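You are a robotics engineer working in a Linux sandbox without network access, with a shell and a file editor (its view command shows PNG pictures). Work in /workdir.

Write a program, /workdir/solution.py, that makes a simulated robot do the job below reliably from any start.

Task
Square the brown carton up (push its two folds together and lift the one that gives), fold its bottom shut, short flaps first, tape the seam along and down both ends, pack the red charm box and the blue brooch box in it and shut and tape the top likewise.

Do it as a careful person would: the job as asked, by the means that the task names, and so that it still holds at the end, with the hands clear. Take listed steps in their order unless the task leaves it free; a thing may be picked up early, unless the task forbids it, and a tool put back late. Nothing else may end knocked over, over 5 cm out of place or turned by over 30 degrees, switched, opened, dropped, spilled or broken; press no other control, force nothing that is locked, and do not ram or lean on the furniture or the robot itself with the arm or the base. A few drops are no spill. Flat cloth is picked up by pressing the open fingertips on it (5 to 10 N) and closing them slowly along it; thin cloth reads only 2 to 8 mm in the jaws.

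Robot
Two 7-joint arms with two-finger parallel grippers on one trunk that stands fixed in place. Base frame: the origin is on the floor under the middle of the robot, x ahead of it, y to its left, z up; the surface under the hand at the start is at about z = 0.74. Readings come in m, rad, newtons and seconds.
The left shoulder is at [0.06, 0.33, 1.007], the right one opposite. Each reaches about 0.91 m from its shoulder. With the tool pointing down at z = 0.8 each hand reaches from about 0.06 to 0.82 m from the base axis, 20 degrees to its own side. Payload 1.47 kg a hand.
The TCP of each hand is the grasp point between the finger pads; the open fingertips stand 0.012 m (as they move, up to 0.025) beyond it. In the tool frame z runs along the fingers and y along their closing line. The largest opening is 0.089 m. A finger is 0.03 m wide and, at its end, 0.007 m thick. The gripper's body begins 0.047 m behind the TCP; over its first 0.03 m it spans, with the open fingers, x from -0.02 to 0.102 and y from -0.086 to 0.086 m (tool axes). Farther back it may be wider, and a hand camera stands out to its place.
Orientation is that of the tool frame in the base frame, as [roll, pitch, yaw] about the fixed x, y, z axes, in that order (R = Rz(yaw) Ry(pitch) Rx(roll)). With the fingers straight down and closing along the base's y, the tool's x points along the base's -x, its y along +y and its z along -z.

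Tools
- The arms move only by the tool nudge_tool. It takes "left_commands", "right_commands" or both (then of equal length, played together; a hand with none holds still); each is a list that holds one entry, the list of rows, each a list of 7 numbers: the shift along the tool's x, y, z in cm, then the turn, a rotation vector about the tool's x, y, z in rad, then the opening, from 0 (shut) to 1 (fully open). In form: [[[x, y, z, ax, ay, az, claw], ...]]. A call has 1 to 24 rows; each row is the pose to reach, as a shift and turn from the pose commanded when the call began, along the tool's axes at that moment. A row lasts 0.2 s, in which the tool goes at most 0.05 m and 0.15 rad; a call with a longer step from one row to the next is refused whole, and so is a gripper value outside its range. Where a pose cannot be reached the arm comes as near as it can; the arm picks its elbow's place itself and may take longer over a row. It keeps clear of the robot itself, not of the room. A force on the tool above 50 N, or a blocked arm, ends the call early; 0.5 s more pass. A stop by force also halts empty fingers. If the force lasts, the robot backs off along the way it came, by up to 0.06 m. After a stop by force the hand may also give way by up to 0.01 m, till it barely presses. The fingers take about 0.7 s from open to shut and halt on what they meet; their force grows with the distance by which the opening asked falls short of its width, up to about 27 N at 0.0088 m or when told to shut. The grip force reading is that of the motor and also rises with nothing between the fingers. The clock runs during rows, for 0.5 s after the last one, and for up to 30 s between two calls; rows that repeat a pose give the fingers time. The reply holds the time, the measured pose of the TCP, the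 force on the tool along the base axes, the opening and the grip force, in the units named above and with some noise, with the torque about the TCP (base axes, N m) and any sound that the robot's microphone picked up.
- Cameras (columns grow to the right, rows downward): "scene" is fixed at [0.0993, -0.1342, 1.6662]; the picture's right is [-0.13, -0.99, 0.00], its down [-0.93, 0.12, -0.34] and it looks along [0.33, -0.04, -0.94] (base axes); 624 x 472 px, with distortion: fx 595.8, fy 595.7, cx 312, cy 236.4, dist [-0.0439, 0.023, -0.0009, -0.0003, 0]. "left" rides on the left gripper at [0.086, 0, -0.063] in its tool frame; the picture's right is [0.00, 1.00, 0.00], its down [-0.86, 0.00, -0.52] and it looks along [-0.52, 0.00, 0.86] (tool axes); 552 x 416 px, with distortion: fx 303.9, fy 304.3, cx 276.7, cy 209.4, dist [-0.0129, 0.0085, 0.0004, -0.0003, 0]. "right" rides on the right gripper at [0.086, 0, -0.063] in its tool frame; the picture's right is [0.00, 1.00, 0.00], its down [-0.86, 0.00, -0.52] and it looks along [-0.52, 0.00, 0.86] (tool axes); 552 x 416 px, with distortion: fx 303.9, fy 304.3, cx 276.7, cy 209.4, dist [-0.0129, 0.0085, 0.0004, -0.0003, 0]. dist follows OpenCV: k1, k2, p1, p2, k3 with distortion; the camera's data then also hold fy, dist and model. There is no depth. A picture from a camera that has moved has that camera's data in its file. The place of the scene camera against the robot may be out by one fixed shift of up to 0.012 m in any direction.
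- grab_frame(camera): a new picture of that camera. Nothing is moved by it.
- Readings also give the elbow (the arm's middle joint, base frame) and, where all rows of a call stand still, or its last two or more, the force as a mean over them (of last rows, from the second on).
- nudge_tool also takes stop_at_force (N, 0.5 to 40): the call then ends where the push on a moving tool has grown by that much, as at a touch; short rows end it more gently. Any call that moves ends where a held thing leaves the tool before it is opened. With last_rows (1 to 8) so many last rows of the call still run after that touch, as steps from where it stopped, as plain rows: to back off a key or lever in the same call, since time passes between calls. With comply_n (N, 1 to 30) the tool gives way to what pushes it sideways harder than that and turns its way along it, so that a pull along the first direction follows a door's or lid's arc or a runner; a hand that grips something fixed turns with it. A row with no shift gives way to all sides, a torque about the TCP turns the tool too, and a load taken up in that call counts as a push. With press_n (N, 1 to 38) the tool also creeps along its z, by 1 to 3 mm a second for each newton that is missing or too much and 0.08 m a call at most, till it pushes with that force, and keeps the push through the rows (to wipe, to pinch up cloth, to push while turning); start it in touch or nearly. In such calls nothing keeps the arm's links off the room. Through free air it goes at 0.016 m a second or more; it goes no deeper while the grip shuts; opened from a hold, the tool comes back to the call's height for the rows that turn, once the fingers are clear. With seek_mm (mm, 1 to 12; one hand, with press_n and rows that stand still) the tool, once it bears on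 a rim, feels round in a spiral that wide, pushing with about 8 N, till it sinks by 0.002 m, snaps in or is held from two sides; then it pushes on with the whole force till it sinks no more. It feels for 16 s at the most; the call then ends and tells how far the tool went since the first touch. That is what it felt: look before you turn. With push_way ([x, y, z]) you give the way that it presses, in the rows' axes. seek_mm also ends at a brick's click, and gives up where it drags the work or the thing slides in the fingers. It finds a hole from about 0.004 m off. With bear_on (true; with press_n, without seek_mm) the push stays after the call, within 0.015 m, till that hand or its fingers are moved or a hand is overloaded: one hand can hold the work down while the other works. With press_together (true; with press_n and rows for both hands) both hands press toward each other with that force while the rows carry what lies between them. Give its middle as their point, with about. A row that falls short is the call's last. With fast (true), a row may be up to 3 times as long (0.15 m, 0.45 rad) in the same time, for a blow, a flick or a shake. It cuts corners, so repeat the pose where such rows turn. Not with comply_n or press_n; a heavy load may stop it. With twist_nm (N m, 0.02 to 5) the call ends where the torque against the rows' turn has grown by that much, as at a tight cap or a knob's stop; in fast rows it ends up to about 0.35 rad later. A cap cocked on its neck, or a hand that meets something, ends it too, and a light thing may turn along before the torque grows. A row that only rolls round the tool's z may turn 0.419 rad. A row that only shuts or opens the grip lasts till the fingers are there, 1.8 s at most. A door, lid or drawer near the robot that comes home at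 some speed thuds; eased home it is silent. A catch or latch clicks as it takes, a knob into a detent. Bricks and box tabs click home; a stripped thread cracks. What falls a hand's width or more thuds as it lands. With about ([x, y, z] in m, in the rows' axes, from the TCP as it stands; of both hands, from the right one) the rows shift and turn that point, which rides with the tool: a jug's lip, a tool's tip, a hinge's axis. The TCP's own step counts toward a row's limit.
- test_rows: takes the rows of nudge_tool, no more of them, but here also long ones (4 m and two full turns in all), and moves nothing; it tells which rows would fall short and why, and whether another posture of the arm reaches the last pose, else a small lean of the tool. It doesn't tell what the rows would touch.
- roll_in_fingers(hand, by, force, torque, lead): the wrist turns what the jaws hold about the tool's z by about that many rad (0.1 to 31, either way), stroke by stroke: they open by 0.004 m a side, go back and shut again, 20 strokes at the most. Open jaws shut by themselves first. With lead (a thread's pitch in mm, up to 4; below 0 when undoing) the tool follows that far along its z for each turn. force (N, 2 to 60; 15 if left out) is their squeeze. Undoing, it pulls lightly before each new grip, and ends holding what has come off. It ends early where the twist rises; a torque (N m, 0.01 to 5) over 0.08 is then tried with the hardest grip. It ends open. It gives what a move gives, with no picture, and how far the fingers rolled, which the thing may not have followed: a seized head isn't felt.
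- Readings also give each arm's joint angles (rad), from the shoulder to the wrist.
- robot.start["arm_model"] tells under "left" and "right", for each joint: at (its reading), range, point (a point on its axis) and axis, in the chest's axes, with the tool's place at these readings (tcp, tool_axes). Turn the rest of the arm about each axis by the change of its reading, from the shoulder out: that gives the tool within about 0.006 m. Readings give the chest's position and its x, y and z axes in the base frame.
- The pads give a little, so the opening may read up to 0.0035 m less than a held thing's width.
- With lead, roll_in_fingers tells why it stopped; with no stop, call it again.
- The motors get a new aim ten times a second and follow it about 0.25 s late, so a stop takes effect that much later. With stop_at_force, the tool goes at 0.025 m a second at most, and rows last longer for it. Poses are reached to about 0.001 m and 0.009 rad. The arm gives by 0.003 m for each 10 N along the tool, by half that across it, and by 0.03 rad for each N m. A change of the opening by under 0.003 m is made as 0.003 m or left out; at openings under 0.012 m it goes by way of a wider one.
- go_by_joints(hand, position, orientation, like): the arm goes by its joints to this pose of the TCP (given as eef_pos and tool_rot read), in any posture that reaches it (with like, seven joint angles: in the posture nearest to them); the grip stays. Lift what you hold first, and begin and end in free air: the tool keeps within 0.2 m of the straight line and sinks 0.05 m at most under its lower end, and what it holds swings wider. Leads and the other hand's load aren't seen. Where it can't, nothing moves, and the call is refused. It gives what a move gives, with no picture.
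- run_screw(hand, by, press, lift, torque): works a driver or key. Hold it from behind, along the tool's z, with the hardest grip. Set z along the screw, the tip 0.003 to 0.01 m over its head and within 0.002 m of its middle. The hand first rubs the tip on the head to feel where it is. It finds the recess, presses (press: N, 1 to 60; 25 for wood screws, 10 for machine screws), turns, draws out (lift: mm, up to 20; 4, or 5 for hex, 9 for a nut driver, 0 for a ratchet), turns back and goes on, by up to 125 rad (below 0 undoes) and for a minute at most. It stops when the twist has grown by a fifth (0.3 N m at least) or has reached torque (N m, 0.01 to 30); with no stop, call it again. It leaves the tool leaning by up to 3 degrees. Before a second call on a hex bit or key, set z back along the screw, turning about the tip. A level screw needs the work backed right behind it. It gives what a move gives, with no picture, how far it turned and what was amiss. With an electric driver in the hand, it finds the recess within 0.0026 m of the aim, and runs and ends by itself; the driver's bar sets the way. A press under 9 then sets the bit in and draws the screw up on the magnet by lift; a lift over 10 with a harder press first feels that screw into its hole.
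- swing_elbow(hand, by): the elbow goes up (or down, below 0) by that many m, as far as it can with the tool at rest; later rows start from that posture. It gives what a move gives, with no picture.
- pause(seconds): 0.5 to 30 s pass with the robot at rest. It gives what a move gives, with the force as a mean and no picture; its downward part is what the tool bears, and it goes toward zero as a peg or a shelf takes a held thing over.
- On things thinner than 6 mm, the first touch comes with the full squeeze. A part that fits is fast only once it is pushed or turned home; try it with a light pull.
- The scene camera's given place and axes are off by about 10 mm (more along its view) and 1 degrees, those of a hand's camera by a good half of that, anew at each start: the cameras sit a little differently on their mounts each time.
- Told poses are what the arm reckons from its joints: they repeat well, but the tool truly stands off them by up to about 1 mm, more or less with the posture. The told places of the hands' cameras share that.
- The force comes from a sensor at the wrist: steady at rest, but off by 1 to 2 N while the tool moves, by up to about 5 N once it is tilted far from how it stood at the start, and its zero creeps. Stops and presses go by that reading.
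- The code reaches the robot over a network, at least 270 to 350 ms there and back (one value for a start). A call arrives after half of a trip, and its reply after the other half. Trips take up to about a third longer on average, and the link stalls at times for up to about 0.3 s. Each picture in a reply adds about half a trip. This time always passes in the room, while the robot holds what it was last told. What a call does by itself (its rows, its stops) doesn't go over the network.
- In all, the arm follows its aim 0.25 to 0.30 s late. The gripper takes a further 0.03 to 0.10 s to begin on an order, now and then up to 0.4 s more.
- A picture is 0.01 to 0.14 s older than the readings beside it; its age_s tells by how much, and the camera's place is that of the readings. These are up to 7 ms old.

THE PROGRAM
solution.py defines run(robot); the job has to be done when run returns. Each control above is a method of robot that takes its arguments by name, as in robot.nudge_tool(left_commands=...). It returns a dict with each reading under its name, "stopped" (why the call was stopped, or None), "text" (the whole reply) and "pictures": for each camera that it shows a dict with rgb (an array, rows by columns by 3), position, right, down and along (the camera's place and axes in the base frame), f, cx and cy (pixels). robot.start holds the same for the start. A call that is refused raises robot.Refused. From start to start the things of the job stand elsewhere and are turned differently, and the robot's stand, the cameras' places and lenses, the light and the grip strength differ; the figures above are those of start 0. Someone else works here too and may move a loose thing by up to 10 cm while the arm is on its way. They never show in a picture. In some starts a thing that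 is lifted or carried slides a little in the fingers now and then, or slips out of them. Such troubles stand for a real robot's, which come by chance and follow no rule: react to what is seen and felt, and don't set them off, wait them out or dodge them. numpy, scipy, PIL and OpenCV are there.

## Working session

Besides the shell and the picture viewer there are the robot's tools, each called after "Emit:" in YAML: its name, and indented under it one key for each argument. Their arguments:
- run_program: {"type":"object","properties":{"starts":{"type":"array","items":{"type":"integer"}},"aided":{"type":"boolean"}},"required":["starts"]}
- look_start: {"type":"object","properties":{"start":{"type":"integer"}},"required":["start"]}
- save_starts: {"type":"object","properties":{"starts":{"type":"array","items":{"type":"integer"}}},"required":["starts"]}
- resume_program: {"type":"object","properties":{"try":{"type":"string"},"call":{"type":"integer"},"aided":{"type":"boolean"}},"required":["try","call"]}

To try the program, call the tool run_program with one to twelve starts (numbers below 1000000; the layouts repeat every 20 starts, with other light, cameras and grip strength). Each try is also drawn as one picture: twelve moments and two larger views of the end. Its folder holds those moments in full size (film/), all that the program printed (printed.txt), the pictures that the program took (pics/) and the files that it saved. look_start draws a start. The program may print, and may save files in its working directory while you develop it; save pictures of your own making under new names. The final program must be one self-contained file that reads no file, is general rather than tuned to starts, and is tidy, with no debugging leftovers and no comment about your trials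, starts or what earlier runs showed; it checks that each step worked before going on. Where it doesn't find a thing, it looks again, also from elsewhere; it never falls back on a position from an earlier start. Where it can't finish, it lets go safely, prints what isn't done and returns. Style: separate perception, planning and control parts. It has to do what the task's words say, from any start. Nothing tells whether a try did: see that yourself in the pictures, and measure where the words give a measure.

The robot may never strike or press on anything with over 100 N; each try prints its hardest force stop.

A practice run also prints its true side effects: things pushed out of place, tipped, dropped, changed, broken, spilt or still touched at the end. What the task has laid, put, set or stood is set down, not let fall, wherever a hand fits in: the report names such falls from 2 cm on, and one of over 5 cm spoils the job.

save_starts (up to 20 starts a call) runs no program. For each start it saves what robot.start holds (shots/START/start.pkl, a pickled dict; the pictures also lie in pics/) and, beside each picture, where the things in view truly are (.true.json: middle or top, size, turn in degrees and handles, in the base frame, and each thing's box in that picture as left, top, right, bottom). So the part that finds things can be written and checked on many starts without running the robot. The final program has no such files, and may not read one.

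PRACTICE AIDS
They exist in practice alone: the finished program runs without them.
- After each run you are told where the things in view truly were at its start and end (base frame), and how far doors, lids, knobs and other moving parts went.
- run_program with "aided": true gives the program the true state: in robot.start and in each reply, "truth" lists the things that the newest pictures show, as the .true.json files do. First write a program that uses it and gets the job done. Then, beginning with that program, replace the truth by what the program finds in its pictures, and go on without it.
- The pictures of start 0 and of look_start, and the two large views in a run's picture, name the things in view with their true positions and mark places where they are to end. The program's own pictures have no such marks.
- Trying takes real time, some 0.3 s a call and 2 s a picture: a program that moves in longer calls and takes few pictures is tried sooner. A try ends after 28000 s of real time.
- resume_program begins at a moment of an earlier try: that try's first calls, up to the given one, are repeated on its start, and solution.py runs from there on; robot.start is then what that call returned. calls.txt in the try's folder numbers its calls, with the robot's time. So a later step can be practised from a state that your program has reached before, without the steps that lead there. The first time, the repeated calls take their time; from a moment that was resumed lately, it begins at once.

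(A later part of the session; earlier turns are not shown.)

```bash
cd /workdir; cat src/25_things.py
```

```text
# ======================================================================================
# Models of the things
# ======================================================================================

TABLE = 0.74
BOARD = 0.0035
HALF_LENGTH, HALF_WIDTH = 0.105, 0.075
LONG_HINGE, SHORT_HINGE, FLAP = 0.0504, 0.0464, 0.0766
BOTTOM, TOP = -1, 1
FLAT_SKEW = 2.0
ROLLER, ROLL_CENTRE, ROLL_RADIUS, GUN_HALF_WIDTH = 0.012, vec(-0.105, 0.058, 0.0), 0.055, 0.029
HANDLE_LOW, HANDLE_HIGH = vec(-0.295, 0.022, -0.016), vec(-0.175, 0.044, 0.016)
BOX_SIZES = {"red": vec(0.120, 0.052, 0.030), "blue": vec(0.085, 0.055, 0.034)}
LEAFLET_SIZE = vec(0.195, 0.42, 0.265)
TABLE_DEPTH = 0.62


class Solid(NamedTuple):
    """A convex body of one colour."""
    vertices: np.ndarray
    colour: str


class Mark(NamedTuple):
    """Level points about a thing's middle that show a colour or, with a negative weight, do not."""
    colour: str
    z: float
    points: np.ndarray
    weight: float


def rectangle(half_x, half_y, count=6):
    t = np.linspace(-1, 1, count, endpoint=False)
    side = np.c_[t, np.ones(count)]
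    return np.r_[side, -side, side[:, ::-1] * (1, -1), side[:, ::-1] * (-1, 1)] * (half_x, half_y)


def circle(centre, radius, count=24):
    angles = np.arange(count) * 360 / count
    return centre + radius * np.c_[cos(angles), sin(angles), np.zeros(count)]


@dataclass(frozen=True)
class Thing:
    """Something that lies on the table."""
    pose: Pose

    @property
    def yaw(self):
        return bearing(self.pose.R[:, 0])

    def moved(self, dx, dy, by):
        return replace(self, pose=Pose(self.pose.p + vec(dx, dy, 0), turn(UP, by) @ self.pose.R))

    def placed(self, spot, yaw):
        return self.moved(*(spot[:2] - self.pose.p[:2]), yaw - self.yaw)

    def varied(self, x):
        """The thing with the changes that a fit may make; doubts() gives their likely sizes."""
        return self.moved(*x[:3])

    def doubts(self):
        return vec(0.02, 0.02, 8.0)

    def upsets(self):
        """The other ways in which it may have come to rest after a fall or a knock."""
        return []

    def distance(self, other):
        """How far apart two places of the thing are, with a turn counted at an arm of 0.15 m."""
        return norm(self.pose.p[:2] - other.pose.p[:2]) + 0.15 * np.radians(abs(wrap(self.yaw - other.yaw)))


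@dataclass(frozen=True)
class Box(Thing):
    """x runs along its length; only its deep lid has the colour."""
    colour: str = "red"

    @classmethod
    def lying(cls, colour):
        return cls(Pose(vec(0, 0, TABLE + BOX_SIZES[colour][2] / 2), np.eye(3)), colour)

    @property
    def name(self):
        return self.colour + " box"

    @property
    def half(self):
        return BOX_SIZES[self.colour] / 2

    def blocks(self):
        return [Block(self.pose.p, self.pose.R, self.half)]

    def solids(self):
        lid = Block.between(-self.half * (1, 1, 0.2), self.half, self.pose)
        return [Solid(lid.corners(), self.colour)]

    def marks(self):
        z = self.pose.p[2] + self.half[2]
        return [Mark(self.colour, z, rectangle(*self.half[:2] - 0.006), 1.0),
                Mark(self.colour, z, rectangle(*self.half[:2] + 0.012), -0.5)]


@dataclass(frozen=True)
class Gun(Thing):
    """The origin is the middle of the roller; x points to the nose, y to the roll, z along the roller."""
    name = "tape gun"
    SPHERES = np.array([(-0.008, 0.006, 0, 0.030), (-0.045, 0.022, 0, 0.034)]
                       + [(*centre, 0.036) for centre in circle(ROLL_CENTRE, 0.027, 6)]
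                       + [(x, 0.033, 0, 0.021) for x in (-0.185, -0.22, -0.255, -0.285)])

    @classmethod
    def lying(cls):
        return cls(Pose(vec(0, 0, TABLE + GUN_HALF_WIDTH), np.eye(3)))

    @property
    def upper_side(self):
        """Which end of the roller is up, or 0 while it stands."""
        return int(np.round(self.pose.R[2, 2]))

    def lies_like(self, other):
        return self.upper_side == other.upper_side and self.distance(other) < 0.04

    def upsets(self):
        """On either side, on its roller and on its roll."""
        rests = ((0, 0, GUN_HALF_WIDTH), (180, 0, GUN_HALF_WIDTH), (90, -6.6, ROLLER), (-90, -21, 0.147))
        return [Gun(Pose(at_height(self.pose.p, TABLE + z), turn(UP, self.yaw) @ turn(Y, pitch) @ turn(X, roll)))
                for roll, pitch, z in rests]

    def skin(self):
        return np.concatenate([block.corners() for block in self.blocks()])

    def tilted(self, axis, by):
        """The same, turned about one of its own axes, round the edge that stays on the table."""
        R = turn(self.pose.R @ axis, by)
        pivot = min(self.skin(), key=lambda corner: R[2] @ corner)
        return Gun(Pose(pivot + R @ (self.pose.p - pivot), R @ self.pose.R))

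    def blocks(self):
        z = GUN_HALF_WIDTH
        roll = [Block(self.pose.points(ROLL_CENTRE), self.pose.R @ turn(UP, a), vec(0.053, 0.022, z))
                for a in (0, 45, 90, 135)]
        return roll + [Block.between((-0.295, 0.021, -z), (-0.16, 0.046, 0.017), self.pose),
                       Block.between((-0.07, -0.012, -z), (0.012, 0.04, z), self.pose)]

    def solids(self):
        def disc(radius, low, high):
            return self.pose.points(np.concatenate([circle(ROLL_CENTRE + UP * z, radius) for z in (low, high)]))
        return [Solid(disc(ROLL_RADIUS, -0.024, 0.024), "orange"), Solid(disc(0.037, 0.024, 0.025), "red"),
                Solid(Block.between(HANDLE_LOW, HANDLE_HIGH, self.pose).corners(), "red")]

    def marks(self):
        def mark(colour, local, above, weight):
            points = local @ self.pose.R.T @ turn(UP, self.yaw)
            return Mark(colour, self.pose.p[2] + points[:, 2].mean() + above, points[:, :2], weight)

        handle = mark("red", np.linspace((-0.285, 0.033, 0), (-0.185, 0.033, 0), 12), 0.012, 0.4)
        if not self.upper_side:
            return [handle, mark("orange", ROLL_CENTRE + rectangle(0.03, 0.014) @ (X, UP), 0.045, 0.6)]
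        return [handle, mark("orange", circle(ROLL_CENTRE, 0.046), 0.024, 0.4),
                mark("red", circle(ROLL_CENTRE, 0.028), 0.024, 0.2)]


@dataclass(frozen=True)
class Carton(Thing):
    """x runs along the seam and z toward the top flaps; the origin is the middle of the tube.

    skew is the angle between its walls. flaps holds, for the bottom and for the top, how far the
    short flaps at -x and +x and the long flaps at -y and +y are folded in; taped holds the ends that are sealed.
    """
    skew: float = 90.0
    flaps: dict = field(default_factory=lambda: {BOTTOM: np.zeros(4), TOP: np.zeros(4)})
    taped: tuple = ()
    name = "carton"

    @classmethod
    def flat(cls):
        return cls(Pose(np.zeros(3), frame(vec(0, 1, 0), vec(1, 0, 0))), FLAT_SKEW).settled()

    @property
    def upper_end(self):
        """Which end is up, or 0 while it lies on a wall."""
        return int(np.round(self.pose.R[2, 2]))

    @property
    def yaw(self):
        axes = self.pose.R
        return bearing(axes[:, 0] if abs(axes[2, 0]) < 0.7 else axes[:, 1])

    @property
    def short_flaps(self):
        return self.flaps[self.upper_end][:2]

    @property
    def long_flaps(self):
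        return self.flaps[self.upper_end][2:]

    @property
    def floor_height(self):
        return self.pose.p[2] - SHORT_HINGE

    @property
    def lid_height(self):
        return self.pose.p[2] + LONG_HINGE + BOARD

    def panels(self):
        """Corners of the four walls and the eight flaps."""
        along, across = vec(1, 0, 0), vec(cos(self.skew), -sin(self.skew), 0)
        panels = []
        for index, (middle, edge, hinge) in enumerate(((-along * HALF_LENGTH, across * HALF_WIDTH, SHORT_HINGE),
                                                       (along * HALF_LENGTH, -across * HALF_WIDTH, SHORT_HINGE),
                                                       (across * HALF_WIDTH, along * HALF_LENGTH, LONG_HINGE),
                                                       (-across * HALF_WIDTH, -along * HALF_LENGTH, LONG_HINGE))):
            out = unit(np.cross(edge, UP))
            panels.append(middle + out * BOARD / 2 + CUBE @ np.array([edge, out * BOARD / 2, UP * hinge]))
            for end, angles in self.flaps.items():
                tipward = end * UP * cos(angles[index]) - out * sin(angles[index])
                face = end * UP * sin(angles[index]) + out * cos(angles[index])
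                halves = np.array([edge - unit(edge) * 0.002, face * BOARD / 2, tipward * FLAP / 2])
                panels.append(middle + end * UP * hinge + halves[1] + halves[2] + CUBE @ halves)
        return self.pose.points(np.array(panels))

    def skin(self):
        """Points all over its panels."""
        a, b = np.meshgrid(np.linspace(0, 1, 6), np.linspace(0, 1, 3))
        corners = self.panels()[:, None, :, :]
        first = corners[..., 0, :]
        return (first + a.reshape(-1, 1) * (corners[..., 4, :] - first)
                + b.reshape(-1, 1) * (corners[..., 1, :] - first)).reshape(-1, 3)

    def settled(self):
        """The same, resting on the table with the face that is lowest."""
        normals = np.array([Y, UP, vec(sin(self.skew), cos(self.skew), 0)]) @ self.pose.R.T
        upward = max([*normals, *-normals], key=lambda normal: normal[2])
        level = replace(self, pose=Pose(self.pose.p, swing_onto(upward, UP) @ self.pose.R))
        return replace(level, pose=level.pose.shifted(UP * (TABLE - level.panels()[..., 2].min())))

    def opened(self, skew):
        """The same at another skew, with the wall that it lies on where it is."""
        by = self.pose.R[:, 0] * HALF_WIDTH * (cos(skew) - cos(self.skew))
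        return replace(self, skew=skew, pose=self.pose.shifted(by)).settled()

    def folded(self, short=None, long=None):
        """The same with the upper end's short or long flaps at an angle."""
        angles = self.flaps[self.upper_end].copy()
        for which, angle in ((slice(0, 2), short), (slice(2, 4), long)):
            if angle is not None:
                angles[which] = angle
        return replace(self, flaps={**self.flaps, self.upper_end: angles})

    def sealed(self):
        return replace(self.folded(90, 90), taped=(*self.taped, self.upper_end))

    def tipped(self, axis, by):
        """The same, turned about a level axis, with its lowest point on the table."""
        turned = replace(self, pose=Pose(self.pose.p, turn(axis, by) @ self.pose.R))
        return replace(turned, pose=turned.pose.shifted(UP * (TABLE - turned.panels()[..., 2].min())))

    def upsets(self):
        return [self.tipped(axis, by).settled() for axis in self.pose.R.T[:2] for by in (90, -90) if self.upper_end]

    def level_box(self):
        """Its bounds about its middle, in level axes that turn with its yaw."""
        level = Pose(at_height(self.pose.p, 0), turn(UP, self.yaw))
        corners = level.inverse().points(self.panels().reshape(-1, 3))
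        return corners.min(0), corners.max(0), level

    def blocks(self):
        return [Block.between(*self.level_box())]

    def solids(self):
        return [Solid(corners, "tan") for corners in self.panels()]

    def marks(self):
        low, high, _ = self.level_box()
        middle, half = (low + high)[:2] / 2, (high - low)[:2] / 2
        top = high[2]
        if self.upper_end:
            top = self.lid_height if self.long_flaps.min() > 30 else top - 0.005
        return [Mark("tan", top, middle + rectangle(*half - 0.008)[np.abs(rectangle(1, 1)[:, 1]) > 0.6], 0.6),
                Mark("tan", TABLE + 0.007, middle + rectangle(*half - 0.008), 0.4),
                Mark("tan", top, middle + rectangle(*half + 0.012), -0.6)]

    def varied(self, x):
        carton = replace(self.moved(*x[:3]), skew=self.skew + x[3])
        if self.upper_end:
            return replace(carton, flaps={**self.flaps, self.upper_end: self.flaps[self.upper_end] + x[4:]})
        return carton.settled()

    def doubts(self):
        flaps = []
        if self.upper_end:
            covered = self.long_flaps.max() > 30
            flaps = np.repeat((0.01 if covered else 4.0, 0.01 if self.upper_end in self.taped else 4.0), 2)
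        return np.r_[super().doubts(), 0.01 if self.skew < 5 else 1.0 if self.taped else 4.0, flaps]


class Table(NamedTuple):
    """x runs from the near edge away from the robot, y from the right edge to the left."""
    pose: Pose
    width: float

    def inset(self, points):
        """How far inside the top's outline points are."""
        x, y, _ = np.moveaxis(self.pose.inverse().points(points), -1, 0)
        return np.minimum.reduce([x, TABLE_DEPTH - x, y, self.width - y])


ROBOT_STAND = [Block.between((-0.3, -0.6, 0.0), (0.17, 0.6, TABLE)), Block.between((-0.3, -0.12, 0.0), (-0.04, 0.12, 2.0))]


UNSEEN_ROOM = ROBOT_STAND + [Block.between((0.2, -1.2, 0.0), (1.3, 1.2, 0.86)),
                             Block.between((0.57, -1.2, 0.0), (1.3, 1.2, 1.03))]


class World:
    """The table, what stands around it, and by name the things that lie on it."""

    def __init__(self, table, leaflet):
        self.table, self.things = table, {}
        wall = (TABLE_DEPTH, -2, 0), (2, 2, 3)
        next_table = (-0.15, -2, 0), (1, -0.09, TABLE + 0.06)
        next_leaflet = (0.36, -2, 0), (1, -0.13, TABLE + 0.3)
        self.fixtures = ROBOT_STAND + leaflet + [Block.between(*span, table.pose) for span in (wall, next_table, next_leaflet)]

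    def having(self, thing):
        """The same world with a thing at another place."""
        world = copy(self)
        world.things = {**self.things, thing.name: thing}
        return world

    @property
    def middle(self):
        """The middle of the free part of the table."""
        return self.table.pose.points(vec(0.2, self.table.width / 2, TABLE))

    @property
    def boxes(self):
        return [thing for thing in self.things.values() if isinstance(thing, Box)]

    def blocks(self, *but):
        return self.fixtures + [block for name, thing in self.things.items() if name not in but for block in thing.blocks()]

    def room(self, points, *but):
        """How far clouds of points are from the nearest obstacle."""
        return np.minimum.reduce([block.distance(points).min(-1) for block in self.blocks(*but)])
```

```bash
cd /workdir; cat dev/dry.py dev/mk.py dev/harness.py
```

```text
# kinematic dry run of the real Job: python3 dev/dry.py <starts>  (start>=100: layout s%20 jittered)
exec(open('/workdir/dev/wl.py').read())
import traceback
V=os.environ.get('V')
class Kin:
    class Refused(Exception): pass
    def __init__(s,k):
        s.start=start(k%20); s.h=Hands(Fake(s.start)); s.q={d:s.h.joints(d) for d in SIDES}; s.cmd={d:s.h.pose(d) for d in SIDES}; s.n=0; s.gap=(1,0)
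    def rep(s):
        s.n+=1; r=dict(text='heard: rip, snap',stopped=None)
        for d in SIDES:
            p=s.h.arms[d].pose(s.q[d]); r.update({d+'_eef_pos':p.p,d+'_tool_rot':Rotation.from_matrix(p.R).as_euler('xyz'),d+'_joint angles':s.q[d],d+'_opening':s.cmd[d].grip*JAW_SPAN})
        return r
    def pause(s,**k): return s.rep()
    def go_by_joints(s,hand,like,**k): s.q[hand]=vec(*like); s.cmd[hand]=s.h.arms[hand].pose(s.q[hand],s.cmd[hand].grip); return s.rep()
    def nudge_tool(s,**k):
        for d in SIDES:
            c=s.cmd[d]
            for r in k.get(d+'_commands',[[]])[0]:
                p=c.carry(Pose(vec(*r[:3])/100,Rotation.from_rotvec(r[3:6]).as_matrix(),r[6])); s.q[d],_=s.h.arms[d].solve(p.p,p.R,s.q[d],3); s.cmd[d]=p
        return s.rep()
rng=np.random.default_rng(0)
def refine(views,thing): return Sighting(thing,1.0)
def tape_shown(*a): return [None]
def follow_up(views,world,guesses,anywhere=False):
    g=guesses[0]; return Sighting(g.moved(*rng.normal(size=3)*(0.003,0.003,1.0)) if len(guesses)>1 else g,1.0)
Hands.bear=lambda s,w,f,*a:f
Hands.holds=lambda s,d:bool(len(s.load[d])) or sys._getframe(1).f_code.co_name!='withdraw'
Eyes.look=lambda s,*c:[]
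def grasp_(self,paths,width): pass
Worker.grasp=grasp_
def jitter(k):
    r=np.random.default_rng(k); W,_=world(k%20)
    if k<100: return W
    for n in list(W.things):
        for _ in range(200):
            t=W.things[n].moved(*r.normal(size=3)*{'carton':(0.02,0.03,25),'tape gun':(0.02,0.015,6)}.get(n,(0.04,0.04,60)))
            c=np.concatenate([b.corners() for b in t.blocks()]); c=np.concatenate([(c[:,None]*a+c*(1-a)).reshape(-1,3) for a in (0,.17,.33,.5)])
            if W.room(c,n)>0.006 and W.table.inset(c).min()>(-0.02 if n=='carton' else 0.015): W.things[n]=t; break
    return W
class Dry(Job):
    def survey(s): list(s.tour()); s.adopt(jitter(s.k))
    def present_grasp(s,d): return s.held[d].grasp
    def is_inside(s,b): return True
    def approach(s,name,planning):
        plan,paths=super().approach(name,planning); f=getattr(plan.skill(s.world.things[name]),'func').__name__
        s.log.append('%s%s'%(f[:4],'' if plan.cost<1 else ' %.1f'%plan.cost)); 
        if V: print(s.log[-1],plan.goal and (plan.goal.pose.p,plan.goal.yaw),'%.0f'%(time.time()-t0),flush=True)
        return plan,paths
    def tape_is_missing(s):
        pc=s.mover.point_camera; n=[]
        def f(side,eye,t,*a): r=pc(side,eye,t,*a); n.append('y' if r else '.'); return r
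        s.mover.point_camera=f; r=super().tape_is_missing(); del s.mover.point_camera; s.log.append(''.join(n)); return r
    def tape(s,e): s.log.append('TAPE %.1f'%worst(s.tactics.tape(s.carton))); super().tape(e)
if __name__=='__main__':
  for k in map(int,sys.argv[1:]):
    R=Kin(k); j=Dry(R); j.k=k; j.log=[]; t0=time.time(); pr=print
    def print(*a,**kw): pr(*a,**kw) if V else j.log.append('<'+' '.join(map(str,a))[:110]+'>')
    try: j.do()
    except Exception: j.log.append(traceback.format_exc()[-700:])
    print=pr; print(k,'n%d %.0fs'%(R.n,time.time()-t0),*j.log,flush=True)
# usage: mk.py [from=run:k] [end=k] [verb=a,b] [exp=file] [retry=1]
import sys,glob,base64,zlib,pickletools
a=dict(x.split('=') for x in sys.argv[1:]); st=''
src=''.join(open(f).read() for f in sorted(glob.glob('/workdir/src/[1-8]*.py')))+open('/workdir/dev/harness.py').read()
if 'from' in a:
    g={'__name__':'__main__'}; exec(src,g); st=[]
    for f in a['from'].split(','):
        r,k=f.split(':'); d=sorted(glob.glob('/workdir/runs/%s*'%r))[0]; b=open(glob.glob(d+'/**/state_%02d.pkl'%int(k),recursive=True)[0],'rb').read(); st.append(base64.b64encode(zlib.compress(b)).decode())
        print('resume',d.split('/')[-1],'call',g['loads_'](b)['n'])
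src+='STATE_=%r\nEND_=%s\nVERB_=%r\nRETRY_=%s\n'%(st,a.get('end',99),a['verb'].split(',') if 'verb' in a else [],a.get('retry',0))
if 'exp' in a: src+=open(a['exp']).read()
open('/workdir/solution.py','w').write(src); compile(src,'s','exec')


# ---------------- dev harness ----------------
import pickle,base64,io,time,traceback,zlib
np.set_printoptions(precision=3,suppress=True,linewidth=200)
G_=globals()
class Pk_(pickle.Pickler):
    def persistent_id(s,o):
        n=getattr(o,'__name__',None)
        return n if isinstance(n,str) and callable(o) and G_.get(n) is o and getattr(o,'__module__','')==G_['Pose'].__module__ else None
class Un_(pickle.Unpickler):
    def persistent_load(s,n): return Held_ if n=='Held' else G_[n]
class Held_(tuple):
    def __new__(c,*a): return Held(*a[:2],a[2] if len(a)>2 else 0.55 if a[0].name=="tape gun" else 1.0)
def dumps_(o): b=io.BytesIO(); Pk_(b).dump(o); return b.getvalue()
def loads_(b): return Un_(io.BytesIO(b)).load()
class Proxy_:
    def __init__(s,r,n,extra): s.r=r; s.n=n; s.start={**extra,**r.start}; s.Refused=r.Refused; s.T={}; s.last=s.start; s.live={}
    def __getattr__(s,k):
        def f(**a):
            s.n+=1
            try: rep=getattr(s.r,k)(**a)
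            except s.Refused as e:
                print('   #%d REFUSED'%s.n,k,str(e)[:80],*([a['hand'],vec(*s.last[a['hand']+'_joint angles']),vec(*a['like']),'other',vec(*s.last[other(a['hand'])+'_joint angles'])] if k=='go_by_joints' else [])); raise
            s.last={**s.last,**rep}
            t=rep.get('truth') or []; s.live={x['name']:x for x in (t['things'] if isinstance(t,dict) else t)}; s.T.update(s.live)
            h=[l for l in rep['text'].split('\n') if l.startswith('heard')]
            open('q.txt','a').write('%d %s %s\n'%(s.n,k,' '.join(str(x) for d in SIDES for x in [*s.last[d+'_joint angles'],*s.last[d+'_wrist_force'],s.last[d+'_opening']])))
            odd=[l for l in rep['text'].split('\n') if l and not l.startswith(('left_','right_','clock','chest','heard','stopped','truth')) and k!='grab_frame']
            if odd: open('odd.txt','a').write('%d %s\n'%(s.n,' | '.join(odd)[:400]))
            if rep['stopped'] or (h and set(h[0][6:].replace(',','').split())-{'rip'}): print('   #%d %s'%(s.n,k),(rep['stopped'] or '')[:70],*h)
            return rep
        return f
def angles_(T):
    g=lambda n:'%.0f'%T['brown carton '+n]['now'] if 'brown carton '+n in T else '?'
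    fl=[','.join(g('%s %s flap'%(w,e)) for w in ('left','right','front','back')).replace('-0','0') for e in ('bottom','top')]
    c=T.get('brown carton',{'centre':[0,0]})['centre']
    return 'sk%s %s @%.0f,%.0f'%(g('left wall'),' '.join(e+f for e,f in zip('BT',fl) if set(f)-set('01,?')),c[0]*1000,c[1]*1000)
def err_(th,T):
    n={'carton':'brown carton','red box':'red charm box','blue box':'blue brooch box','tape gun':'red tape gun'}[th.name]
    if n not in T: return '?'
    c=vec(*T[n]['centre'])
    if th.name=='carton':
        w=th.panels()[[6,9]].mean(1); p=w[norm(w-c).argmin()]; dy=wrap(th.yaw-T[n]['yaw'],90)
    elif th.name=='tape gun': p=th.pose.points(vec(-0.1415,0.0505,0)); dy=wrap(th.yaw-T[n]['yaw'])
    else: p=th.pose.p; dy=wrap(th.yaw-T[n]['yaw']+90,180)
    return '%.0f,%.0f,%.0f/%.1f'%(*(p-c)*1000,dy)
def desc_(c): return '%.0f,%.0f,%.0f sk%.0f %s'%(*c.pose.p[:2]*1000,c.yaw,c.skew,','.join('%.0f'%a for a in c.flaps[c.upper_end]) if c.upper_end else '')
def save_(job,k):
    if not job.world: return
    s=dict(k=k,clock=job.hands.reading['clock'],n=job.hands.robot.n,job={a:getattr(job,a) for a in vars(job) if a not in('hands','planner','eyes','mover','worker','views','approach')},
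           hands={a:getattr(job.hands,a) for a in('aim','load')},eyes={a:getattr(job.eyes,a) for a in('mounts','greys')},
           mover={a:getattr(job.mover,a) for a in('allowed','standing_by')},random=job.planner.random,
           extra={a:job.hands.robot.start[a] for a in('arm_model','chest position','chest axes')})
    open('state_%02d.pkl'%k,'wb').write(dumps_(s))
def spy_(job,R):
    view0=job.hands.view; log=[]
    def view(camera,pic):
        hulls=[job.hands.arms[s].hull(job.hands.joints(s),hand_spheres(job.hands.pose(s).grip)) for s in SIDES]
        d={**pic,'rgb':cv2.imencode('.png',np.asarray(pic['rgb'],np.uint8))[1]}
        rec=dict(n=R.n,camera=camera,pic=d,spheres=np.concatenate([np.c_[c,r] for c,r in hulls]),T=dict(R.live),world=job.world,held=job.held,tools={s:job.hands.pose(s) for s in SIDES},mounts=job.eyes.mounts,greys=job.eyes.greys)
        open('v%04d.pkl'%R.n,'wb').write(dumps_(rec)); return view0(camera,pic)
    job.hands.view=view
    def wrapg(name,fmt):
        f=G_[name]
        def g(*a,**k):
            r=f(*a,**k); m=fmt(r,*a,**k)
            if m: print('   #%d'%R.n,m)
            return r
        G_[name]=g
    def seen(r,*a,**k):
        if __import__('sys')._getframe(2).f_code.co_name=='close_in': return 'last %s s%.2f d%.0f'%(r.thing.name,r.support,r.thing.distance(a[2][0])*1000)
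        if r.thing.name=='carton': return 'see %s s%.2f err %s | %s'%(desc_(r.thing),r.support,err_(r.thing,R.T),angles_(R.T) if R.T else '')
        if r.support<ENOUGH_SUPPORT[r.thing.name]+0.1 or r.thing.distance(a[2][0])>0.006: return 'see %s s%.2f err %s up %s at %s %.0f'%(r.thing.name,r.support,err_(r.thing,R.T),r.thing.pose.R[2].round(1),r.thing.pose.p[:2],r.thing.yaw)
    wrapg('follow_up',seen)
    wrapg('tape_shown',lambda r,v,c,e=0:'tape %d %s'%(e,''.join({True:'y',False:'N',None:'?'}[x] for x in r)))
    wrapg('refine_held',lambda r,v,th,pinch:'held %s s%.2f d %s %s err %s'%(th.name,r.support,(th.pose.inverse().carry(r.thing.pose).p*1000).round(0),np.degrees(to_rotvec(th.pose.R.T@r.thing.pose.R)).round(1),err_(r.thing,R.T)))
    ap=job.approach
    def approach(name,planning):
        t0=time.time(); plan,paths=ap(name,planning); th=job.world.things[name]
        print('   #%d at %s cost %.2f %s err %s %s'%(R.n,name,plan.cost,{s[0]:t.choice for s,t in plan.tracks.items() if len(str(t.choice))<50},err_(th,R.T),'-> '+desc_(plan.goal) if plan.goal else '')); return plan,paths
    job.approach=approach
    be=job.hands.bear
    def bear(ways,force,unloaded,give):
        n=R.n; p={s:job.hands.aim[s].p for s in ways}; r=be(ways,force,unloaded,give); s=list(ways)[0]
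        print('     #%d bear %s %.1f/%.1f in %d by %.0f o%.1f %s'%(R.n,s[0],r,force,R.n-n,(job.hands.aim[s].p-p[s])@ways[s]*1000,job.hands.opening(s)*1000,'rip%d'%job.hands.heard.count('rip') if s in job.held else '')); return r
    job.hands.bear=bear
    if VERB_:
        pl=job.worker.play
        def play(paths,*st,**k):
            if len(st)>1 and any(x+'*' in VERB_ for x in st):
                for x in st: play(paths,x,**k)
                return
            if st[0]+'*' in VERB_:
                for i in range(len(next(iter(paths.values()))[st[0]])): play({s:{st[0]+'.':[p[st[0]][i]]} for s,p in paths.items()},st[0]+'.',**k)
                return
            try: return pl(paths,*st,**k)
            finally:
                H=job.hands
                if st[-1] in VERB_ or st[-1][-1]==".": print('     #%d %s'%(R.n,st[-1]),*('%s F%s e%s o%.1f'%(s[0],H.force(s).round(1),((H.pose(s).p-H.aim[s].p)*1000).round(0),H.opening(s)*1000) for s in paths),angles_(R.T) if R.T else '')
        job.worker.play=play
def run(robot):
    import builtins
    def print_(*a):
        with open('log.txt','a') as f: builtins.print(*a,file=f)
        if str(a[0])[:4] in('Coul','Not ','FAIL','end '): builtins.print(' '.join(map(str,a))[:600 if a[0][:4]=='FAIL' else 130])
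    G_['print']=print_
    S=min((loads_(zlib.decompress(base64.b64decode(s))) for s in STATE_),key=lambda S:abs(S.get('clock',0)-robot.start['clock'])) if STATE_ else None
    R=Proxy_(robot,S['n'] if S else 0,S['extra'] if S else {}); job=Job(R); k0=0
    if S:
        k0=S['k']; vars(job).update(S['job']); vars(job.hands).update(S['hands']); vars(job.eyes).update(S['eyes']); vars(job.mover).update(S['mover']); job.planner.random=S['random']; job.adopt(job.world)
        if S['job'].get('gun_home'): job.homes['tape gun']=S['job']['gun_home']
    spy_(job,R); t0=time.time()
    if 'PRE_' in G_: PRE_(job,R)
    if 'EXP_' in G_: return EXP_(job,R)
    for k,(name,step) in enumerate(job.steps()):
        if k<k0: continue
        if k: save_(job,k)
        if k>=END_: break
        print('[%d] %s #%d t=%.0f real %.0f cpu %.0f'%(k,name,R.n,job.hands.reading['clock'],time.time()-t0,time.process_time()))
        try:
            if hasattr(job,'attempt') and RETRY_:
                if not job.attempt(name,step): job.give_up(); break
            else: step()
        except Exception as e:
            print('FAIL #%d'%R.n,repr(e) if isinstance(e,Setback) else traceback.format_exc()[-900:]); break
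    else: save_(job,17)
    print('end #%d t=%.0f real %.0f'%(R.n,job.hands.reading['clock'],time.time()-t0))
```

```bash
cd /workdir; cat src/55_skills.py
```

```text
# ======================================================================================
# Planning: skills
#
# A skill gives one hand's path as named stages, each a list of poses; the first pose hovers clear
# of the work. In skills for two hands, role is 1 or -1 and tells which side of the carton is whose.
# ======================================================================================

HOVER = 0.10
OVERFOLD = 136
GUN_GRASP = Pose(vec(-0.205, 0.033, 0.0), frame(leaning(X, 45), X))


def located(origin, **stages):
    return {name: [origin.carry(pose) for pose in poses] for name, poses in stages.items()}


def level_frame(thing, z, role=1):
    return Pose(at_height(thing.pose.p, z), turn(UP, thing.yaw + (role < 0) * 180))


def glide(start, goal, t):
    """A level frame part of the way between two things' places; it turns by the shorter way."""
    return Pose(at_height(start.pose.p * (1 - t) + goal.pose.p * t, TABLE),
                turn(UP, start.yaw + t * wrap(goal.yaw - start.yaw)))


def dragging(start, goal, role, spot, lean, roll):
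    """Press a fingertip on the flat carton and slide it."""
    spot = role * vec(*spot, 0.0)
    touch = touching(spot + UP * 3 * BOARD, UP, frame(leaning(-unit(spot), lean), turn(UP, roll) @ spot))
    first, last = glide(start, goal, 0), glide(start, goal, 1)
    return {**located(first, hover=[touch.shifted(UP * HOVER)], near=[touch.shifted(UP * 0.012)], touch=[touch]),
            "slide": [glide(start, goal, t).carry(touch) for t in np.linspace(0, 1, 7)[1:]],
            **located(last, leave=[touch.shifted(UP * HOVER)])}


def fold_stop(skew, press, camera):
    """A shut finger that backs the fold which stays on the table."""
    lean = np.interp(skew, (45, 90), (0, 36))
    edge = vec(press - HALF_LENGTH - np.interp(skew, (30, 90), (0, BOARD)), 0, 0.0015 + 2 * FINGER_THICKNESS * sin(lean))
    return tip_at(edge - (X * cos(lean) + UP * sin(lean)) * FINGER_THICKNESS, frame(leaning(X, lean), Y * camera))


def fold_lifter(skew, press, camera, grip=0.5):
    """Half-open jaws that lift the other fold with one pad and come to sit astride it."""
    wall, span = X * cos(skew) + UP * sin(skew), grip * JAW_SPAN
    fold = vec(HALF_LENGTH, 0, BOARD) + 2 * HALF_WIDTH * wall
    if skew >= 85:
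        lean = (180 - skew) / 2
        pad = fold + BOARD * (UP + X * (1 + cos(skew)) / sin(skew)) - wall * (span * sin(lean) / sin(skew) + press)
    else:
        lean, depth = np.interp(skew, (10, 60, 85), (20, 40, 47)), np.interp(skew, (2, 10, 45, 75), (-4, 0, 15, 24))
        slope = max(skew, 90 - lean)
        pad = fold + BOARD * np.cross(Y, wall) - depth / 1000 * (X * cos(slope) + UP * sin(slope)) - X * press
    return tip_at(pad + (UP * sin(lean) - X * cos(lean)) * span / 2, frame(leaning(-X, lean), Y * camera), grip)


def squaring(carton, role, camera):
    """Push the folds together while one is lifted, then fold past square, for the card springs back.

    The backing finger has to make way for that, so the lifting hand first pins the carton to the table.
    Its jaws open a little further at each stage, or the robot would take the fold for a held thing.
    """
    def astride(grip, skews, presses):
        return [hand(skew, press, grip=grip) for skew, press in np.broadcast(skews, presses)]

    origin = level_frame(carton, TABLE).carry(Pose(-X * HALF_WIDTH * cos(carton.skew), np.eye(3)))
    hand = partial(fold_lifter if role > 0 else fold_stop, camera=camera)
    steps = (((2, 0.004), (8, 0.012), (12, 0.016), (20, 0.011), (30, 0.004)),
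             ((45, 0.002), (60, 0.001), (75, 0.001), (90, 0.0)))
    ready = hand(np.clip(carton.skew, 2, 80), -0.008)
    near = ready.shifted(-ready.R[:, 2] * np.interp(carton.skew, (2, 30), (0.02, 0.05)))
    pop, rise = ([hand(skew, press) for skew, press in part if skew > carton.skew - 3] for part in steps)
    if role > 0:
        skews = np.r_[92, 92, 94, np.linspace(100, OVERFOLD, 7)]
        pin = astride(0.54, (90, 92), (0.0, 0.011))
        overfold = astride(0.58, skews, np.interp(skews, (100, 125), (0.011, 0.003)))
        back = astride(0.62, np.linspace(OVERFOLD, 85, 6), 0.002)
        leave = [back[-1].shifted((X + UP) * d).gripping(0.66) for d in (0.008, 0.075)]
    else:
        clear = [rise[-1].shifted(by) for by in ((UP - X) * 0.03, vec(-0.13, 0, 0.17))]
        pin, overfold, back, leave = rise[-1:] * 2, rise[-1:] + clear + clear[-1:] * 7, clear[-1:] * 6, clear[-1:] * 2
    return located(origin, hover=[near.shifted(UP * 0.08)], near=[near], down=[ready], pop=pop or [ready], rise=rise,
                   pin=pin, overfold=overfold, back=back, leave=leave)


def quarter_turn(carton, axis, sense, spot, swing):
    """The carton along a quarter turn about its own x or y, on the way to a spot and swung about the upright."""
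    def at(t):
        tipped = carton.tipped(carton.pose.R[:, axis], 90 * sense * t)
        return tipped.moved(*(spot - tipped.pose.p)[:2] * t, swing * t)
    return [carton] + [at(t) for t in np.linspace(0, 1, 9)]


def tipping(course, axis, sense, role, cone, bias, grip=0.6):
    """Pinch opposite walls between the hands' fingertips, turn the carton just clear of the table and set it down."""
    start, end = course[0].pose, course[-1].pose
    pivot, half = start.R[:, axis], (HALF_LENGTH, HALF_WIDTH)[axis] + BOARD
    inward = -role * pivot
    R = frame(inward * cos(cone) - turn(pivot, bias - 45 * sense) @ UP * sin(cone), -inward)
    touch = start.inverse().carry(touching(start.p - inward * half, -inward, R, grip))

    def hand(pose, press, lift=0.0):
        return pose.carry(touch.shifted(inward @ start.R * press)).shifted(UP * lift)

    return {"hover": [hand(start, -0.03, HOVER)], "near": [hand(start, -0.015)], "pinch": [hand(start, 0.004)],
            "turn": [hand(carton.pose, 0.004, 0.014) for carton in course[1:]], "down": [hand(end, 0.004)],
            "release": [hand(end, -0.02)], "leave": [hand(end, -0.05, HOVER + 0.03)]}


def carrying(start, goal, lift, role, camera):
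    """Take the carton by a standing long flap and move it."""
    flap_top = start.pose.p[2] - TABLE + LONG_HINGE + FLAP
    hold = tip_at(vec(0, role * (HALF_WIDTH + BOARD / 2), flap_top - 0.045), frame(-UP, X * camera))
    above, around = hold.shifted(UP * 0.085).gripping(0.5), hold.gripping(0.5)
    return {**located(glide(start, goal, 0), hover=[above], near=[around]),
            "carry": [glide(start, goal, t).carry(hold.shifted(UP * lift)) for t in np.linspace(0, 1, 7)],
            **located(glide(start, goal, 1), down=[hold], release=[around], leave=[above])}


def flap_push(hinge, angle, radius, lean):
    """The shut hand against a flap at an angle; the hinge's middle is given from the carton's."""
    outward = unit(at_height(hinge, 0))
    along, face = UP * cos(angle) - outward * sin(angle), UP * sin(angle) + outward * cos(angle)
    return touching(hinge + along * radius + face * BOARD, face, frame(leaning(-outward, lean), outward))


def short_folding(carton, deepest, role):
    """Push the short flaps in, further than they are to stay; the hands' pushes cancel, so the carton stays put."""
    def push(angle):
        return flap_push(vec(HALF_LENGTH, 0, SHORT_HINGE), angle, 0.058, 15)

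    return located(level_frame(carton, carton.pose.p[2], role), hover=[push(-22).shifted(UP * 0.07)], near=[push(-22)],
                   fold=[push(a) for a in np.linspace(-5, deepest, 11)], back=[push(a) for a in np.linspace(117, 45, 5)],
                   leave=[push(45).shifted(vec(0.06, 0, 0.09))])


def long_folding(carton, first, role, lean=37):
    """Fold the long flaps in, one after the other.

    Raised short flaps would jam them, so the second hand's open jaws hold those down till the first flap does.
    A push from the side would tip the carton over, so the fingers' ends bear down on the flap's edge.
    """
    hinge, R = vec(0, HALF_WIDTH, LONG_HINGE), frame(leaning(-Y, lean), Y)

    def push(angle):
        if angle > 90 - lean:
            return flap_push(hinge, angle, 0.056, lean)
        edge = hinge + turn(X, angle) @ vec(0, BOARD, FLAP)
        return tip_at(edge + R @ vec(np.interp(angle, (0, 50), (-0.002, 0.012)), 0, 0.004), R)

    ready, fold = push(0).shifted(-R[:, 2] * 0.015), [push(a) for a in np.linspace(0, 100, 9)]
    if role == first:
        stages = dict(hover=[ready.shifted(UP * 0.04)], near=[ready], hold=[ready], first=fold,
                      cross=fold[-1:] * 3, second=fold[-1:] * 9)
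    else:
        hold = tip_at(vec(0, 0.031, SHORT_HINGE + BOARD - 0.018), frame(-UP, Y), 1.0)
        stages = dict(hover=[hold.shifted(UP * 0.13)], near=[hold.shifted(UP * 0.06)], hold=[hold], first=[hold] * 9,
                      cross=[hold.shifted(UP * 0.13), ready.shifted(UP * 0.03), ready], second=fold)
    return located(level_frame(carton, carton.pose.p[2], role), **stages,
                   back=[flap_push(hinge, a, 0.056, lean) for a in np.linspace(83, 15, 5)],
                   leave=[flap_push(hinge, 15, 0.056, lean).shifted(vec(0, 0.04, 0.07))])


def shutting(carton, direction, camera, lean, twist):
    """Press both long flaps shut ahead of the tape gun, a finger on each."""
    R = frame(leaning(heading(twist), lean), heading(twist) * camera)
    spot = X * 0.065 + heading(twist) * FINGER_HALF_WIDTH * np.sign(lean)
    steps = ((0.055, 1.0), (0.04, 0.85), (0.03, 0.75), (0.02, 0.62), (0.01, 0.55), (0.003, 0.52), (-0.006, 0.52))
    press = [touching(spot + UP * z, UP, R, min(1.0, grip / cos(twist) + abs(twist) / 250)) for z, grip in steps]
    return located(level_frame(carton, carton.lid_height, direction), hover=[press[0].shifted(UP * 0.05)], press=press)


def steadying(carton, direction, camera, lean, toward):
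    """Press on the taped part of the lid, behind the tape gun, so that the carton does not slide."""
    touch = touching(X * -0.06, UP, frame(leaning(heading(toward), lean), heading(toward) * camera))
    return located(level_frame(carton, carton.lid_height, direction),
                   hover=[touch.shifted(UP * 0.07)], press=[touch.shifted(-UP * 0.003)])


def taping(carton, grasp, direction):
    """Roll the gun up one end, along the seam and down the other end, and tilt its blade through the tape."""
    def gun(along, height, tilt):
        nose = leaning(-X, tilt)
        return Pose(vec(along, 0, height), np.column_stack([nose, np.cross(Y, nose), Y])).carry(grasp)

    wall, lid, tails = HALF_LENGTH + BOARD + ROLLER, ROLLER - 0.005, (-0.014, -0.031, -0.05)
    return located(
        level_frame(carton, carton.lid_height, direction),
        hover=[gun(-wall - 0.03, 0.0, 5)],
        near=[gun(-wall - 0.012, tails[-1], 5)],
        climb=[gun(0.012 - wall, height, 5) for height in reversed(tails)],
        onto=[gun(0.007 - wall, 0.004, 5), gun(-0.104, lid + 0.003, 5)],
        start=[gun(-0.095, lid, 5), gun(-0.05, lid, 5)],
        along=[gun(0.0, lid, 15), gun(0.045, lid - 0.001, 32), gun(0.088, lid - 0.003, 50)],
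        corner=[gun(wall - 0.008, lid + 0.001, 50), gun(wall + 0.001, 0.002, 50), gun(wall + 0.005, -0.006, 50),
                gun(wall + 0.005, tails[0], 50)],
        down=[gun(wall - 0.008, height, 50) for height in tails],
        cut=[gun(wall - 0.007, tails[-1], 41), gun(wall - 0.004, tails[-1], 35)],
        leave=[gun(wall + 0.025, tails[-1] + 0.005, 35), gun(wall + 0.03, 0.06, 35)])


def gun_taking(gun):
    """Take the gun by its handle. Its nose would droop, but the tilted hand's palm props its tail."""
    around = GUN_GRASP.gripping(0.55)
    return located(gun.pose, hover=[around.shifted(vec(0.01, 0, 0.085))], near=[around],
                   lift=[GUN_GRASP.shifted(UP * 0.03), GUN_GRASP.shifted(vec(0.04, 0, 0.09))])


def righting_course(gun, goal):
    """A fallen gun on its way to a goal: if it stands it is tilted over there, else it is hung up by its tail."""
    if gun.upper_side:
        angles, trail = (0, 15, 30, 45, 65, 88), -0.15 * gun.pose.R[:2, 0]
        rise = [gun.tilted(Y, by * gun.upper_side).moved(*trail * (1 - cos(by)), 0) for by in angles]
        fall = [goal.tilted(Y, by) for by in angles]
    else:
        rise, fall = [gun], [goal.tilted(X, by * np.sign(gun.pose.R[2, 1])) for by in (35, 52, 70, 88)]
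    across = [Gun(rise[-1].pose.toward(fall[-1].pose, t).shifted(UP * 0.03)) for t in np.linspace(0, 1, 6)]
    return rise + across + fall[::-1]


def righting(course, camera):
    """Lead a fallen gun along its course: by the roll, or by the tail, where it swings in the jaws by its weight."""
    def by_tail(pose):
        nose, across, _ = pose.R.T
        down = leaning(unit(at_height(nose, 0)), np.interp(-nose[2], sin(vec(0, 45, 65, 85)), (0, 35, 35, 0)))
        return Pose(pose.points(vec(-0.276, 0.033, 0)), frame(down, np.cross(across, UP) * camera))

    def by_roll(pose):
        up = Y * np.sign(course[0].pose.R[2, 1])
        return pose.carry(Pose(ROLL_CENTRE + up * 0.03, frame(-up, X * camera)))

    hand, grip = (by_tail, 0.55) if course[0].upper_side else (by_roll, 1.0)
    first, *holds, last = (hand(gun.pose) for gun in course)
    around, free = first.gripping(grip), last.gripping(grip)
    return dict(hover=[around.shifted(-around.R[:, 2] * 0.085)], near=[around],
                carry=[hold.shifted(UP * 0.003) for hold in holds], down=[last], release=[free],
                leave=[free.shifted(-free.R[:, 2] * 0.085)])


def putting_back(thing, grasp, open_grip):
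    """Set a thing down where it is to lie, and let go of it."""
    free = grasp.gripping(open_grip)
    return located(thing.pose, hover=[grasp.shifted(vec(0.02, 0, 0.09))], near=[grasp.shifted(UP * 0.02)], down=[grasp],
                   release=[free], leave=[free.shifted(vec(0.01, 0, 0.085))])


class Berth(NamedTuple):
    """A box's place in the carton, and how the hand holds it so as to fit in there too."""
    along: float
    across: float
    yaw: float
    roll: float
    pitch: float
    offset: float


BERTHS = {"red": Berth(0.036, -0.010, 39, -8, -24, 0.027), "blue": Berth(-0.047, 0.018, 33, 12, 7, -0.019)}


def box_grasp(box):
    berth, grip = BERTHS[box.colour], 2 * box.half[1] / JAW_SPAN
    R = turn(Y, berth.pitch) @ np.diag([1.0, -1.0, -1.0])
    return tip_at(vec(berth.offset, 0, box.half[2] - 0.014), R, grip).gripping(grip - 0.004 / JAW_SPAN)


def box_taking(box, end):
    hold = box_grasp(box)
    around = hold.gripping(1.0)
    return located(level_frame(box, box.pose.p[2], end), hover=[around.shifted(UP * 0.08)], near=[around],
                   lift=[hold.shifted(UP * 0.02), hold.shifted(UP * 0.09)])


def packing(carton, box, grasp, end, mirror):
    """Lower a box to its berth, or to the berth's mirror image, and let go of it."""
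    berth = BERTHS[box.colour]
    R = turn(UP, berth.yaw * mirror) @ turn(X, berth.roll * mirror)
    hold = Pose(vec(berth.along, berth.across * mirror, np.abs(R[2]) @ box.half), R).carry(grasp)
    free = hold.gripping((2 * box.half[1] + 0.006) / JAW_SPAN)
    return located(level_frame(carton, carton.floor_height, end), hover=[hold.shifted(UP * 0.195)], near=[hold.shifted(UP * 0.016)],
                   down=[hold], release=[free], leave=[free.shifted(UP * 0.195)])
```

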